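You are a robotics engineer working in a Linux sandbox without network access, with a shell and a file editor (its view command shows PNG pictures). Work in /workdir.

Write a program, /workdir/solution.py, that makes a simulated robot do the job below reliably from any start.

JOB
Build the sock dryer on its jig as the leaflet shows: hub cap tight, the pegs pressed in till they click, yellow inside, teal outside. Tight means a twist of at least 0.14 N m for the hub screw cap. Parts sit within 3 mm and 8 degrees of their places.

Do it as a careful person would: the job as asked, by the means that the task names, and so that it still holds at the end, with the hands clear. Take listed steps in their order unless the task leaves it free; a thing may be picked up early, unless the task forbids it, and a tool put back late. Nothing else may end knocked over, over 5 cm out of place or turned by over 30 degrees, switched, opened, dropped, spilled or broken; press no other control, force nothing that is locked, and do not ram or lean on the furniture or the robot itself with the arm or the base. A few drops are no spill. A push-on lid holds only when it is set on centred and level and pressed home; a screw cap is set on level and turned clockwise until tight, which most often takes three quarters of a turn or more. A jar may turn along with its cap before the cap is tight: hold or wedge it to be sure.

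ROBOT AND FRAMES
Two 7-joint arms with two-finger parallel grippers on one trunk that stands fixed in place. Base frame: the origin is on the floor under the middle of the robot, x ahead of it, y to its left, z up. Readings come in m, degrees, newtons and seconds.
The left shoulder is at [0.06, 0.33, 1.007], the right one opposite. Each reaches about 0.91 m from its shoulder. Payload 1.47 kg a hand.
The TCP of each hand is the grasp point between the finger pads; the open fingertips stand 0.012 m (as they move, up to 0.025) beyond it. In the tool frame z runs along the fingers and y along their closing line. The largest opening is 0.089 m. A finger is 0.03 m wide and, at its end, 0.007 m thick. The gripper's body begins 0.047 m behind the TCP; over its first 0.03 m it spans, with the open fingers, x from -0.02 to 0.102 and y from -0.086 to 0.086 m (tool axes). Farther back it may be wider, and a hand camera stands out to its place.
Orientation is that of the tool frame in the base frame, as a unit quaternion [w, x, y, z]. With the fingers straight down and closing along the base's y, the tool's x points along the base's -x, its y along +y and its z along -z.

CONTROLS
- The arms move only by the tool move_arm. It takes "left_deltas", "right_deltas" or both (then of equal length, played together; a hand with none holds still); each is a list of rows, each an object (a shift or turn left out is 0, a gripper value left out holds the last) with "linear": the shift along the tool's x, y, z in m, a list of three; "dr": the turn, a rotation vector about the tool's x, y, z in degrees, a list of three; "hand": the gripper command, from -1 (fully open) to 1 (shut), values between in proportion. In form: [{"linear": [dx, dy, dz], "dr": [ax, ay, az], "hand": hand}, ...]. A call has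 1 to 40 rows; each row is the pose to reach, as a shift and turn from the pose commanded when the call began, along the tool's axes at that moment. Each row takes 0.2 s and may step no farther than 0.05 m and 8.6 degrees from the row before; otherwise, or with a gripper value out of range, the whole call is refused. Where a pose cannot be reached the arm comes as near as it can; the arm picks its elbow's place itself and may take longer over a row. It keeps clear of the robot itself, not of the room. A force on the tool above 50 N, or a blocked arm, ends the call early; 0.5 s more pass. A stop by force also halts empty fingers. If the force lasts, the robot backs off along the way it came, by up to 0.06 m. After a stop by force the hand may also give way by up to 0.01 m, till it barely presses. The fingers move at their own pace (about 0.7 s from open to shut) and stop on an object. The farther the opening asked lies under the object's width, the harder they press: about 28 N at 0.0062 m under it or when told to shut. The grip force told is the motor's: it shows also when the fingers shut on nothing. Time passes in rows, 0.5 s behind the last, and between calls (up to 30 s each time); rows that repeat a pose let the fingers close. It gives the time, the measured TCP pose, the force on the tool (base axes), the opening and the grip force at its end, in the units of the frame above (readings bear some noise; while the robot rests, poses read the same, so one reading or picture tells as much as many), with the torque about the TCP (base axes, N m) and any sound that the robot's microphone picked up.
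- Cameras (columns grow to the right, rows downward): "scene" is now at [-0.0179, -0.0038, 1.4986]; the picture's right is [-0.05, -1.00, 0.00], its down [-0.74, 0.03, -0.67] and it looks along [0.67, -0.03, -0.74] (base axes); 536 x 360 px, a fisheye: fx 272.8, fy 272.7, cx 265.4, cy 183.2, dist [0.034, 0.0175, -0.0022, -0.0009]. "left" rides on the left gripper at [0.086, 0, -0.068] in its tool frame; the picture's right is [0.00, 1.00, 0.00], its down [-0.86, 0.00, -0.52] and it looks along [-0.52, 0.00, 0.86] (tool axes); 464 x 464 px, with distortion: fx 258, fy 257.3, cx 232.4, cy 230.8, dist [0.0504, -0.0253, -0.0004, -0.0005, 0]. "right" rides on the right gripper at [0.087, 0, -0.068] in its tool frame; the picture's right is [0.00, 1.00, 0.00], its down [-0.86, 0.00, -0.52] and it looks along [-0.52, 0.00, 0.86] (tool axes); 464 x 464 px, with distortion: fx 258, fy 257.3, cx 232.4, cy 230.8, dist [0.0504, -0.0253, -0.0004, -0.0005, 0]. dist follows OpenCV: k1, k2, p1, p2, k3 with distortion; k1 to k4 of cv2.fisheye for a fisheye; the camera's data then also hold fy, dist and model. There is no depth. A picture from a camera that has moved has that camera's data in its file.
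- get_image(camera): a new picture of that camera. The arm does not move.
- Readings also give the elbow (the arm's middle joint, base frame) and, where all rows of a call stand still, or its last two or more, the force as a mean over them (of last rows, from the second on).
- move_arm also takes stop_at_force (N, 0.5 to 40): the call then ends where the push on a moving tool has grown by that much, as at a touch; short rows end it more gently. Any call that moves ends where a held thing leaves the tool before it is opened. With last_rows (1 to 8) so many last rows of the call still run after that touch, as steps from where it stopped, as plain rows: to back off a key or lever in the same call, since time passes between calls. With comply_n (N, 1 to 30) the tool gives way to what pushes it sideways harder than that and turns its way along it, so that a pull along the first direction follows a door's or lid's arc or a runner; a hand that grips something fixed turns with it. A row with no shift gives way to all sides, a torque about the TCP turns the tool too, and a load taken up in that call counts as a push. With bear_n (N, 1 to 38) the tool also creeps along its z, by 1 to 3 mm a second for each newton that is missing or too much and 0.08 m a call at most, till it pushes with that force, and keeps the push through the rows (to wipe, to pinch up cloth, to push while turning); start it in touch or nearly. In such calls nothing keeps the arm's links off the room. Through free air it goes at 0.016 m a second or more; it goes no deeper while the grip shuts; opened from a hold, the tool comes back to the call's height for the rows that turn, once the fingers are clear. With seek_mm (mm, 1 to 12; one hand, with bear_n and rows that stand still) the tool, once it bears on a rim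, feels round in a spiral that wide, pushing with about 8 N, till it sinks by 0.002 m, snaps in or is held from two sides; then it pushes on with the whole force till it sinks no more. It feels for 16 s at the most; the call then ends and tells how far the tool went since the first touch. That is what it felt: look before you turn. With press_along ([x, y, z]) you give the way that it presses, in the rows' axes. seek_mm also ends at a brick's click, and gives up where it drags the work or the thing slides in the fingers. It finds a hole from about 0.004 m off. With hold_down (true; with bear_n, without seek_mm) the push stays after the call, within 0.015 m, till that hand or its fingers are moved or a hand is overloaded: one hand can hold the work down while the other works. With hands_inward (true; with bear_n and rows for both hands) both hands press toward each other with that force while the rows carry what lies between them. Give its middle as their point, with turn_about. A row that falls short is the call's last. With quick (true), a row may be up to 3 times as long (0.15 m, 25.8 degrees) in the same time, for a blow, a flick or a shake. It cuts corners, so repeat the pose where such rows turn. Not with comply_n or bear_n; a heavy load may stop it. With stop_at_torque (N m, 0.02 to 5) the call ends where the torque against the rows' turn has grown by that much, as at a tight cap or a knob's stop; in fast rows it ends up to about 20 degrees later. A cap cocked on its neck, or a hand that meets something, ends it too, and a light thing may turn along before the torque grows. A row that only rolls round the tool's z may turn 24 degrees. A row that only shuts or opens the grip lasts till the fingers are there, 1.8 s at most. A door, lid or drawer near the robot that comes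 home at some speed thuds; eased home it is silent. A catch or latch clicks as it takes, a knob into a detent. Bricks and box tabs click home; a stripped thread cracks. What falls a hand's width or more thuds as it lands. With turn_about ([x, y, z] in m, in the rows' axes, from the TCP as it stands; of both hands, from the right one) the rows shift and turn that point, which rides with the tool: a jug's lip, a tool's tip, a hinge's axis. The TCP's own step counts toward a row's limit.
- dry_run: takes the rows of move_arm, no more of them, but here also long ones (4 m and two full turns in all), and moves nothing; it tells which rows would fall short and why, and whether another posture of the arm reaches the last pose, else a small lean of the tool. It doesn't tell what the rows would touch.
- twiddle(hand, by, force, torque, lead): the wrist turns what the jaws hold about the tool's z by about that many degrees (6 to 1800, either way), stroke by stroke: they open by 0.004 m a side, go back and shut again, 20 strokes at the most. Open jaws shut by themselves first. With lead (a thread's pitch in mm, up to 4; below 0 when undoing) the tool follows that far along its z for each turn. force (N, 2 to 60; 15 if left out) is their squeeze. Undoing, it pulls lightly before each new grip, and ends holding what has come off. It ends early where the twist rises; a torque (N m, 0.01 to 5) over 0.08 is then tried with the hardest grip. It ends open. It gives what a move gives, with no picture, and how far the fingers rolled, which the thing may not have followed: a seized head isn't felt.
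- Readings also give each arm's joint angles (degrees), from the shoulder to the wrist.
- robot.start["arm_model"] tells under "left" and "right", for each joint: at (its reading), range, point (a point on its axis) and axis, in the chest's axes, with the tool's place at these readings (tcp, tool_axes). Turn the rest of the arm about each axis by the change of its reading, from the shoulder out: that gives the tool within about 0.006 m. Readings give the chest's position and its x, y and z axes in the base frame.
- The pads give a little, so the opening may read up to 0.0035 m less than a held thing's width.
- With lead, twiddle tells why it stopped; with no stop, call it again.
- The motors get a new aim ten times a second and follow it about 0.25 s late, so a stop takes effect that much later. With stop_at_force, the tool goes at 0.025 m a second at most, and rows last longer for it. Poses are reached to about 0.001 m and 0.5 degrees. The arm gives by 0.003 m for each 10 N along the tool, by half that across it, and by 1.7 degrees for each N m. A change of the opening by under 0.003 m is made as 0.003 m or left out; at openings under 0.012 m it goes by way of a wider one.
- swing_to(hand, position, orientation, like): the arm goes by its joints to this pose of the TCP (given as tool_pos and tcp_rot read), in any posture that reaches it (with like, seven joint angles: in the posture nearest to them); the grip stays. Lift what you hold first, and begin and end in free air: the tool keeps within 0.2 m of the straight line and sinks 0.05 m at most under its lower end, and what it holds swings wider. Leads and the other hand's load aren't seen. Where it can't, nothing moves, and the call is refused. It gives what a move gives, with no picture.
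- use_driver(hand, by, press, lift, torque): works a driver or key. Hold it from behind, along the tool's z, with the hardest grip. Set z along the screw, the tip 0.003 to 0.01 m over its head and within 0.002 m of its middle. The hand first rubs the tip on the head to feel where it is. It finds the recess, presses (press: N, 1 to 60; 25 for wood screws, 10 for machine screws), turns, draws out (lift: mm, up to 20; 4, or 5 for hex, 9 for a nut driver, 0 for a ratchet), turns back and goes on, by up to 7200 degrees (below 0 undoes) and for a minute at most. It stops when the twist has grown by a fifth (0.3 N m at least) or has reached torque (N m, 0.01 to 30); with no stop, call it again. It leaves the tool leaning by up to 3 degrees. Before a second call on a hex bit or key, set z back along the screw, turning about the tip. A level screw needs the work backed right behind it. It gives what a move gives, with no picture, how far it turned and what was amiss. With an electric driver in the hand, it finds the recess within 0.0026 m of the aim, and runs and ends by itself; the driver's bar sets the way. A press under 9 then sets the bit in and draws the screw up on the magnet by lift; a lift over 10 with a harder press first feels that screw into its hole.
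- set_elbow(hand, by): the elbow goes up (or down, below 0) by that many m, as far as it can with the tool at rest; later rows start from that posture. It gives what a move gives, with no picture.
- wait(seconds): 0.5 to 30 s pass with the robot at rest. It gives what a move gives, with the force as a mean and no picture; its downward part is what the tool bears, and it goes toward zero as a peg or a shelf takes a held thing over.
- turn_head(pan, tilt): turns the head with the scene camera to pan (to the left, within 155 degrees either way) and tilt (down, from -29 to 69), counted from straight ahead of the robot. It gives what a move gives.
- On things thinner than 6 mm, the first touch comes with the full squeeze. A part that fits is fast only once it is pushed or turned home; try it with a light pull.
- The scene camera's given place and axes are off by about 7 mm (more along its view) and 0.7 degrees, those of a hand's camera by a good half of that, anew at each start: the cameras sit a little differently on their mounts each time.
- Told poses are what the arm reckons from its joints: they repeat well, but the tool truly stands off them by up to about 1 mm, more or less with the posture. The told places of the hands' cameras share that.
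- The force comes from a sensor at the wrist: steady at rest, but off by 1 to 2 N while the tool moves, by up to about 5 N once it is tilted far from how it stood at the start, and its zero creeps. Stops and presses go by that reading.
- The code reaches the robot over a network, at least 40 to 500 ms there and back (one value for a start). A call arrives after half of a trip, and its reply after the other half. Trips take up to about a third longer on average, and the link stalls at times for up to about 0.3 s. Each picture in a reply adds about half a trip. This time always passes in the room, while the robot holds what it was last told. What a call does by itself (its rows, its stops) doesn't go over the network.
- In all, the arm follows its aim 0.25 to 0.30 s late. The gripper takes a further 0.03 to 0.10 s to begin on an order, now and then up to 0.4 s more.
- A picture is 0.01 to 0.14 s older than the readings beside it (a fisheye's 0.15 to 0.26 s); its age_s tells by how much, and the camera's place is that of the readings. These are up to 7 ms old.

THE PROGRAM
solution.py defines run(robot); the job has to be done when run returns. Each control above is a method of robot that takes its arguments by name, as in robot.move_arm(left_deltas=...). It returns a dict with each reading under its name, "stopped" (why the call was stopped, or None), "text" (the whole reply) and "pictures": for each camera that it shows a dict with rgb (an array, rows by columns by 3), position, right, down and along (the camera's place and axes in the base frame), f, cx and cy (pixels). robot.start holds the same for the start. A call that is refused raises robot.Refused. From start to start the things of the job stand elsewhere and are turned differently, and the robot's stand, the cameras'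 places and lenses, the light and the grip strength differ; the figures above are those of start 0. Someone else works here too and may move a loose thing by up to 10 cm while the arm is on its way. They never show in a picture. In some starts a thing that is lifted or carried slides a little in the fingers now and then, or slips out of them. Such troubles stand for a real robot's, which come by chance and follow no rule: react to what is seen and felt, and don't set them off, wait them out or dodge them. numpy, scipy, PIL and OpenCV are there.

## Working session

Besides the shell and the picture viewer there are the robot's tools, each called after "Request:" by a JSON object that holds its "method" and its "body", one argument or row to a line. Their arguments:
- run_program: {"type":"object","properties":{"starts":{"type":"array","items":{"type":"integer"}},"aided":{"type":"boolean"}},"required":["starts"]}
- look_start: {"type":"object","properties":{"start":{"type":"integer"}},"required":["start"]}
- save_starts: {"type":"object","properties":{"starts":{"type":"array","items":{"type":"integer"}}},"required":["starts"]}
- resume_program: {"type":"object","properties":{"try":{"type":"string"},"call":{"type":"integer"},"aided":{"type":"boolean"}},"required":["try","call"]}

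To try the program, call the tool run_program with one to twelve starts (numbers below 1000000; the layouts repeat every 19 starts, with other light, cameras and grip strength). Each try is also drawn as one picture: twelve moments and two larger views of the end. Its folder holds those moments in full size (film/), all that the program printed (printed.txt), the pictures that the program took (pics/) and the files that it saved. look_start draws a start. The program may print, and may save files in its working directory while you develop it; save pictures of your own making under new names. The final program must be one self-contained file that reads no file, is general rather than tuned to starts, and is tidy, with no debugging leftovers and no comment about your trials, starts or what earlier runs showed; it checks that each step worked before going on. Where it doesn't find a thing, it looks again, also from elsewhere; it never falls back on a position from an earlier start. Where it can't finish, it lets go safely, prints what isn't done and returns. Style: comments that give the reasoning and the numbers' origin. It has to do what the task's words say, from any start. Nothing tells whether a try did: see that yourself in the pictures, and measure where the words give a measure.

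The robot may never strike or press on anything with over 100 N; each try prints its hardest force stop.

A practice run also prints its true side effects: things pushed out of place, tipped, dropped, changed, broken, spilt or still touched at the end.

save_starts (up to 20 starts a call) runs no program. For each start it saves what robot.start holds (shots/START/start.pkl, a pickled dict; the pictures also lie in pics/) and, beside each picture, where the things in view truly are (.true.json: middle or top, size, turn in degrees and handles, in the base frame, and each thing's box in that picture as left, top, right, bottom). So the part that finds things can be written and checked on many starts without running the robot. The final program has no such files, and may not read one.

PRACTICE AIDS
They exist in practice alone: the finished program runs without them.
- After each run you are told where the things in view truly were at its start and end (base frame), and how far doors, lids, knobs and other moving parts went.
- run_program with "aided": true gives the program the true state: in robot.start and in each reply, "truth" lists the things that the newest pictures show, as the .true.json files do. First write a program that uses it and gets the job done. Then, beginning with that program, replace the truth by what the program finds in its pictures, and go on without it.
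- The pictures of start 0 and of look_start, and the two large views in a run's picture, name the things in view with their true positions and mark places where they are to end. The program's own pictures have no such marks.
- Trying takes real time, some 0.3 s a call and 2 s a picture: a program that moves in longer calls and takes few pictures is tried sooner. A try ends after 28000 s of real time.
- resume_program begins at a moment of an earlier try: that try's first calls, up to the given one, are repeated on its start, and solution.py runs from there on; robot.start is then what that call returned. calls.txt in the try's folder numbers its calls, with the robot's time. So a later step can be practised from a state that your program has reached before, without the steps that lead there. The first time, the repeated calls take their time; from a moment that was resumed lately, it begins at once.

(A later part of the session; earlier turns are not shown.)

Request:
{"method": "run_program", "body": {
  "starts": [39,43,44,47,52,56]
}}

```text
start 39: the program ran to its end; ended at 399 s after 254 calls; force stops 0; side effects: none; picture: runs/020_start39/film.png
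truly, at the start (base frame, m): sock dryer arm middle [0.528, 0.296, 0.739], turned 79.0 degrees; sock dryer arm middle [0.59, 0.328, 0.739], turned 84.0 degrees; sock dryer arm middle [0.641, 0.327, 0.739], turned 85.0 degrees; sock dryer arm middle [0.71, 0.342, 0.739], turned 70.0 degrees; sock dryer arm middle [0.783, 0.363, 0.739], turned 89.0 degrees; sock dryer arm middle [0.877, 0.336, 0.739], turned 109.0 degrees; yellow sock peg middle [0.604, -0.228, 0.767], turned 0.0 degrees; teal sock peg middle [0.712, -0.228, 0.767], turned 0.0 degrees; yellow sock peg middle [0.604, -0.27, 0.767], turned 0.0 degrees; teal sock peg middle [0.712, -0.27, 0.767], turned 0.0 degrees; yellow sock peg middle [0.604, -0.312, 0.767], turned 0.0 degrees; teal sock peg middle [0.712, -0.312, 0.767], turned 0.0 degrees; yellow sock peg middle [0.658, -0.228, 0.767], turned 0.0 degrees; teal sock peg middle [0.766, -0.228, 0.767], turned 0.0 degrees; yellow sock peg middle [0.658, -0.27, 0.767], turned 0.0 degrees; teal sock peg middle [0.766, -0.27, 0.767], turned 0.0 degrees
truly, at the end (base frame, m): sock dryer arm middle [0.71, -0.059, 0.817], turned -90.0 degrees; sock dryer arm middle [0.788, 0.075, 0.817], turned 30.0 degrees; sock dryer arm middle [0.788, -0.015, 0.817], turned -30.0 degrees; sock dryer arm middle [0.711, 0.121, 0.817], turned 90.0 degrees; sock dryer arm middle [0.632, -0.014, 0.817], turned -150.0 degrees; sock dryer arm middle [0.926, 0.258, 0.739], turned 111.0 degrees; yellow sock peg middle [0.604, -0.228, 0.767], turned 0.0 degrees; yellow sock peg middle [0.604, -0.27, 0.767], turned 0.0 degrees; yellow sock peg middle [0.604, -0.312, 0.767], turned 0.0 degrees; teal sock peg middle [0.712, -0.312, 0.767], turned 0.0 degrees; yellow sock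 peg middle [0.658, -0.228, 0.767], turned 0.0 degrees; yellow sock peg middle [0.658, -0.27, 0.767], turned 0.0 degrees; yellow sock peg middle [0.658, -0.312, 0.767], turned 0.0 degrees; hub screw cap middle [0.882, -0.2, 0.739], turned -118.0 degrees; sock dryer hub middle [0.71, 0.031, 0.79], turned -90.0 degrees; sock dryer leaflet middle [1.082, 0.011, 0.863], turned -86.0 degrees
Looking again, as the arm is not where it was.
Looking again, as no arm lies where it can be taken.
Looking again, as no arm lies where it can be taken.
Giving up, as no arm lies where it can be taken.

start 43: the program ran to its end; ended at 370 s after 232 calls; force stops 0; side effects: sd arm5 is still touched; picture: runs/020_start43/film.png
truly, at the start (base frame, m): sock dryer arm middle [0.555, 0.293, 0.739], turned 78.0 degrees; sock dryer arm middle [0.615, 0.304, 0.739], turned 92.0 degrees; sock dryer arm middle [0.669, 0.33, 0.739], turned 93.0 degrees; sock dryer arm middle [0.726, 0.351, 0.739], turned 96.0 degrees; sock dryer arm middle [0.78, 0.338, 0.739], turned 94.0 degrees; sock dryer arm middle [0.873, 0.25, 0.739], turned 116.0 degrees; yellow sock peg middle [0.604, -0.228, 0.767], turned 0.0 degrees; teal sock peg middle [0.712, -0.228, 0.767], turned 0.0 degrees; yellow sock peg middle [0.604, -0.27, 0.767], turned 0.0 degrees; teal sock peg middle [0.712, -0.27, 0.767], turned 0.0 degrees; yellow sock peg middle [0.604, -0.312, 0.767], turned 0.0 degrees; teal sock peg middle [0.712, -0.312, 0.767], turned 0.0 degrees; yellow sock peg middle [0.658, -0.228, 0.767], turned 0.0 degrees; teal sock peg middle [0.766, -0.228, 0.767], turned 0.0 degrees; yellow sock peg middle [0.658, -0.27, 0.767], turned 0.0 degrees; teal sock peg middle [0.766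, -0.27, 0.767], turned 0.0 degrees
truly, at the end (base frame, m): sock dryer arm middle [0.71, -0.06, 0.817], turned -90.0 degrees; sock dryer arm middle [0.788, 0.075, 0.817], turned 30.0 degrees; sock dryer arm middle [0.788, -0.015, 0.817], turned -30.0 degrees; sock dryer arm middle [0.71, 0.12, 0.817], turned 90.0 degrees; sock dryer arm middle [0.633, -0.014, 0.817], turned -150.0 degrees; sock dryer arm middle [0.632, 0.076, 0.858], turned 150.0 degrees; yellow sock peg middle [0.604, -0.228, 0.767], turned 0.0 degrees; teal sock peg middle [0.712, -0.228, 0.767], turned 0.0 degrees; yellow sock peg middle [0.604, -0.27, 0.767], turned 0.0 degrees; teal sock peg middle [0.712, -0.27, 0.767], turned 0.0 degrees; yellow sock peg middle [0.604, -0.312, 0.767], turned 0.0 degrees; teal sock peg middle [0.712, -0.312, 0.767], turned 0.0 degrees; yellow sock peg middle [0.658, -0.228, 0.767], turned 0.0 degrees; teal sock peg middle [0.766, -0.228, 0.767], turned 0.0 degrees; yellow sock peg middle [0.658, -0.27, 0.767], turned 0.0 degrees; teal sock peg middle [0.766, -0.27, 0.767], turned 0.0 degrees
Looking again, as the left hand was stopped on its way.
Looking again, as the arm does not lie in the fingers as it should.
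Giving up, as still holding.

start 44: the program ran to its end; ended at 173 s after 101 calls; force stops 0; side effects: sd arm2 is still touched; picture: runs/020_start44/film.png
truly, at the start (base frame, m): sock dryer arm middle [0.174, 0.586, 0.739], turned 114.0 degrees; sock dryer arm middle [0.232, 0.65, 0.739], turned 136.0 degrees; sock dryer arm middle [0.286, 0.663, 0.739], turned 130.0 degrees; sock dryer arm middle [0.267, 0.752, 0.739], turned 135.0 degrees; sock dryer arm middle [0.364, 0.722, 0.739], turned 140.0 degrees; sock dryer arm middle [0.475, 0.791, 0.739], turned 139.0 degrees; yellow sock peg middle [0.588, 0.266, 0.767], turned 45.0 degrees; teal sock peg middle [0.665, 0.343, 0.767], turned 45.0 degrees; yellow sock peg middle [0.618, 0.236, 0.767], turned 45.0 degrees; teal sock peg middle [0.694, 0.313, 0.767], turned 45.0 degrees; yellow sock peg middle [0.648, 0.207, 0.767], turned 45.0 degrees; teal sock peg middle [0.724, 0.283, 0.767], turned 45.0 degrees; yellow sock peg middle [0.626, 0.304, 0.767], turned 45.0 degrees; teal sock peg middle [0.703, 0.381, 0.767], turned 45.0 degrees; yellow sock peg middle [0.656, 0.275, 0.767], turned 45.0 degrees; yellow sock peg middle [0.686, 0.245, 0.767], turned 45.0 degrees
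truly, at the end (base frame, m): sock dryer arm middle [0.458, 0.437, 0.817], turned -104.0 degrees; sock dryer arm middle [0.417, 0.588, 0.817], turned 135.0 degrees; sock dryer arm middle [0.523, 0.552, 0.874], turned -45.0 degrees; sock dryer arm middle [0.267, 0.752, 0.739], turned 135.0 degrees; sock dryer arm middle [0.364, 0.722, 0.739], turned 140.0 degrees; sock dryer arm middle [0.475, 0.791, 0.739], turned 139.0 degrees; yellow sock peg middle [0.588, 0.266, 0.767], turned 45.0 degrees; teal sock peg middle [0.665, 0.343, 0.767], turned 45.0 degrees; yellow sock peg middle [0.618, 0.236, 0.767], turned 45.0 degrees; teal sock peg middle [0.694, 0.313, 0.767], turned 45.0 degrees; yellow sock peg middle [0.648, 0.207, 0.767], turned 45.0 degrees; teal sock peg middle [0.724, 0.283, 0.767], turned 45.0 degrees; yellow sock peg middle [0.626, 0.304, 0.767], turned 45.0 degrees; teal sock peg middle [0.703, 0.381, 0.767], turned 45.0 degrees; yellow sock peg middle [0.656, 0.275, 0.767], turned 45.0 degrees; yellow sock peg middle [0.686, 0.245, 0.767], turned 45.0 degrees
Looking again, as the arm does not lie in the fingers as it should.
Giving up, as still holding.

start 47: the program ran to its end; ended at 272 s after 176 calls; force stops 0; side effects: none; picture: runs/020_start47/film.png
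truly, at the start (base frame, m): sock dryer arm middle [0.568, 0.225, 0.739], turned 94.0 degrees; sock dryer arm middle [0.61, 0.316, 0.739], turned 92.0 degrees; sock dryer arm middle [0.674, 0.246, 0.739], turned 87.0 degrees; sock dryer arm middle [0.728, 0.359, 0.739], turned 91.0 degrees; sock dryer arm middle [0.771, 0.354, 0.739], turned 88.0 degrees; sock dryer arm middle [0.847, 0.323, 0.739], turned 116.0 degrees; yellow sock peg middle [0.604, -0.228, 0.767], turned 0.0 degrees; teal sock peg middle [0.712, -0.228, 0.767], turned 0.0 degrees; yellow sock peg middle [0.604, -0.27, 0.767], turned 0.0 degrees; teal sock peg middle [0.712, -0.27, 0.767], turned 0.0 degrees; yellow sock peg middle [0.604, -0.312, 0.767], turned 0.0 degrees; teal sock peg middle [0.712, -0.312, 0.767], turned 0.0 degrees; yellow sock peg middle [0.658, -0.228, 0.767], turned 0.0 degrees; teal sock peg middle [0.766, -0.228, 0.767], turned 0.0 degrees; yellow sock peg middle [0.658, -0.27, 0.767], turned 0.0 degrees; teal sock peg middle [0.766, -0.27, 0.767], turned 0.0 degrees
truly, at the end (base frame, m): sock dryer arm middle [0.71, 0.119, 0.817], turned 90.0 degrees; sock dryer arm middle [0.71, -0.06, 0.817], turned -90.0 degrees; sock dryer arm middle [0.674, 0.246, 0.739], turned 87.0 degrees; sock dryer arm middle [0.788, 0.074, 0.817], turned 30.0 degrees; sock dryer arm middle [0.788, -0.016, 0.817], turned -30.0 degrees; sock dryer arm middle [0.72, 0.345, 0.739], turned 100.0 degrees; yellow sock peg middle [0.604, -0.228, 0.767], turned 0.0 degrees; teal sock peg middle [0.712, -0.228, 0.767], turned 0.0 degrees; yellow sock peg middle [0.604, -0.27, 0.767], turned 0.0 degrees; teal sock peg middle [0.712, -0.27, 0.767], turned 0.0 degrees; yellow sock peg middle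 [0.604, -0.312, 0.767], turned 0.0 degrees; teal sock peg middle [0.712, -0.312, 0.767], turned 0.0 degrees; yellow sock peg middle [0.658, -0.228, 0.767], turned 0.0 degrees; teal sock peg middle [0.766, -0.228, 0.767], turned 0.0 degrees; yellow sock peg middle [0.658, -0.27, 0.767], turned 0.0 degrees; teal sock peg middle [0.766, -0.27, 0.767], turned 0.0 degrees
Looking again, as the arm did not follow the fingers.
Giving up, as swing_to was refused: it found no way there; nothing moved.

start 52: the program ran to its end; ended at 371 s after 225 calls; force stops 0; side effects: none; picture: runs/020_start52/film.png
truly, at the start (base frame, m): sock dryer arm middle [0.546, 0.2, 0.739], turned 97.0 degrees; sock dryer arm middle [0.594, 0.366, 0.739], turned 99.0 degrees; sock dryer arm middle [0.668, 0.281, 0.739], turned 89.0 degrees; sock dryer arm middle [0.714, 0.323, 0.739], turned 90.0 degrees; sock dryer arm middle [0.779, 0.266, 0.739], turned 86.0 degrees; sock dryer arm middle [0.855, 0.29, 0.739], turned 84.0 degrees; yellow sock peg middle [0.604, -0.228, 0.767], turned 0.0 degrees; teal sock peg middle [0.712, -0.228, 0.767], turned 0.0 degrees; yellow sock peg middle [0.604, -0.27, 0.767], turned 0.0 degrees; teal sock peg middle [0.712, -0.27, 0.767], turned 0.0 degrees; yellow sock peg middle [0.604, -0.312, 0.767], turned 0.0 degrees; teal sock peg middle [0.712, -0.312, 0.767], turned 0.0 degrees; yellow sock peg middle [0.658, -0.228, 0.767], turned 0.0 degrees; teal sock peg middle [0.766, -0.228, 0.767], turned 0.0 degrees; yellow sock peg middle [0.658, -0.27, 0.767], turned 0.0 degrees; teal sock peg middle [0.766, -0.27, 0.767], turned 0.0 degrees
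truly, at the end (base frame, m): sock dryer arm middle [0.711, 0.12, 0.817], turned 90.0 degrees; sock dryer arm middle [0.711, -0.06, 0.817], turned -90.0 degrees; sock dryer arm middle [0.633, -0.015, 0.817], turned -150.0 degrees; sock dryer arm middle [0.789, 0.075, 0.817], turned 30.0 degrees; sock dryer arm middle [0.779, 0.266, 0.739], turned 86.0 degrees; sock dryer arm middle [0.833, 0.304, 0.739], turned 80.0 degrees; yellow sock peg middle [0.604, -0.228, 0.767], turned 0.0 degrees; yellow sock peg middle [0.604, -0.27, 0.767], turned 0.0 degrees; yellow sock peg middle [0.604, -0.312, 0.767], turned 0.0 degrees; yellow sock peg middle [0.658, -0.228, 0.767], turned 0.0 degrees; yellow sock peg middle [0.658, -0.312, 0.767], turned 0.0 degrees; hub screw cap middle [0.836, -0.187, 0.739], turned -122.0 degrees; sock dryer hub middle [0.711, 0.03, 0.79], turned -90.0 degrees; sock dryer leaflet middle [1.047, 0.048, 0.863], turned -72.0 degrees
Looking again, as no arm lies where it can be taken.
Looking again, as no arm lies where it can be taken.
Looking again, as no arm lies where it can be taken.
Giving up, as no arm lies where it can be taken.

start 56: the program ran to its end; ended at 426 s after 264 calls; force stops 0; side effects: none; picture: runs/020_start56/film.png
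truly, at the start (base frame, m): sock dryer arm middle [0.551, 0.301, 0.739], turned 69.0 degrees; sock dryer arm middle [0.622, 0.342, 0.739], turned 91.0 degrees; sock dryer arm middle [0.667, 0.329, 0.739], turned 90.0 degrees; sock dryer arm middle [0.716, 0.372, 0.739], turned 79.0 degrees; sock dryer arm middle [0.853, 0.345, 0.739], turned 90.0 degrees; sock dryer arm middle [0.778, 0.322, 0.739], turned 82.0 degrees; yellow sock peg middle [0.604, -0.228, 0.767], turned 0.0 degrees; teal sock peg middle [0.712, -0.228, 0.767], turned 0.0 degrees; yellow sock peg middle [0.604, -0.27, 0.767], turned 0.0 degrees; teal sock peg middle [0.712, -0.27, 0.767], turned 0.0 degrees; yellow sock peg middle [0.604, -0.312, 0.767], turned 0.0 degrees; teal sock peg middle [0.712, -0.312, 0.767], turned 0.0 degrees; yellow sock peg middle [0.658, -0.228, 0.767], turned 0.0 degrees; teal sock peg middle [0.766, -0.228, 0.767], turned 0.0 degrees; yellow sock peg middle [0.658, -0.27, 0.767], turned 0.0 degrees; teal sock peg middle [0.766, -0.27, 0.767], turned 0.0 degrees
truly, at the end (base frame, m): sock dryer arm middle [0.71, -0.06, 0.817], turned -90.0 degrees; sock dryer arm middle [0.788, 0.075, 0.817], turned 30.0 degrees; sock dryer arm middle [0.788, -0.015, 0.817], turned -30.0 degrees; sock dryer arm middle [0.711, 0.12, 0.817], turned 90.0 degrees; sock dryer arm middle [0.633, 0.075, 0.817], turned 150.0 degrees; sock dryer arm middle [0.633, -0.015, 0.817], turned -150.0 degrees; yellow sock peg middle [0.604, -0.228, 0.767], turned 0.0 degrees; teal sock peg middle [0.712, -0.228, 0.767], turned 0.0 degrees; yellow sock peg middle [0.604, -0.27, 0.767], turned 0.0 degrees; teal sock peg middle [0.712, -0.27, 0.767], turned 0.0 degrees; yellow sock peg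 middle [0.604, -0.312, 0.767], turned 0.0 degrees; teal sock peg middle [0.712, -0.312, 0.767], turned 0.0 degrees; yellow sock peg middle [0.658, -0.228, 0.767], turned 0.0 degrees; teal sock peg middle [0.766, -0.228, 0.767], turned 0.0 degrees; yellow sock peg middle [0.658, -0.27, 0.767], turned 0.0 degrees; teal sock peg middle [0.766, -0.27, 0.767], turned 0.0 degrees
Looking again, as no cap lies where it can be taken.
Looking again, as no cap lies where it can be taken.
Looking again, as no cap lies where it can be taken.
Giving up, as swing_to was refused: it found no way there; nothing moved.
```

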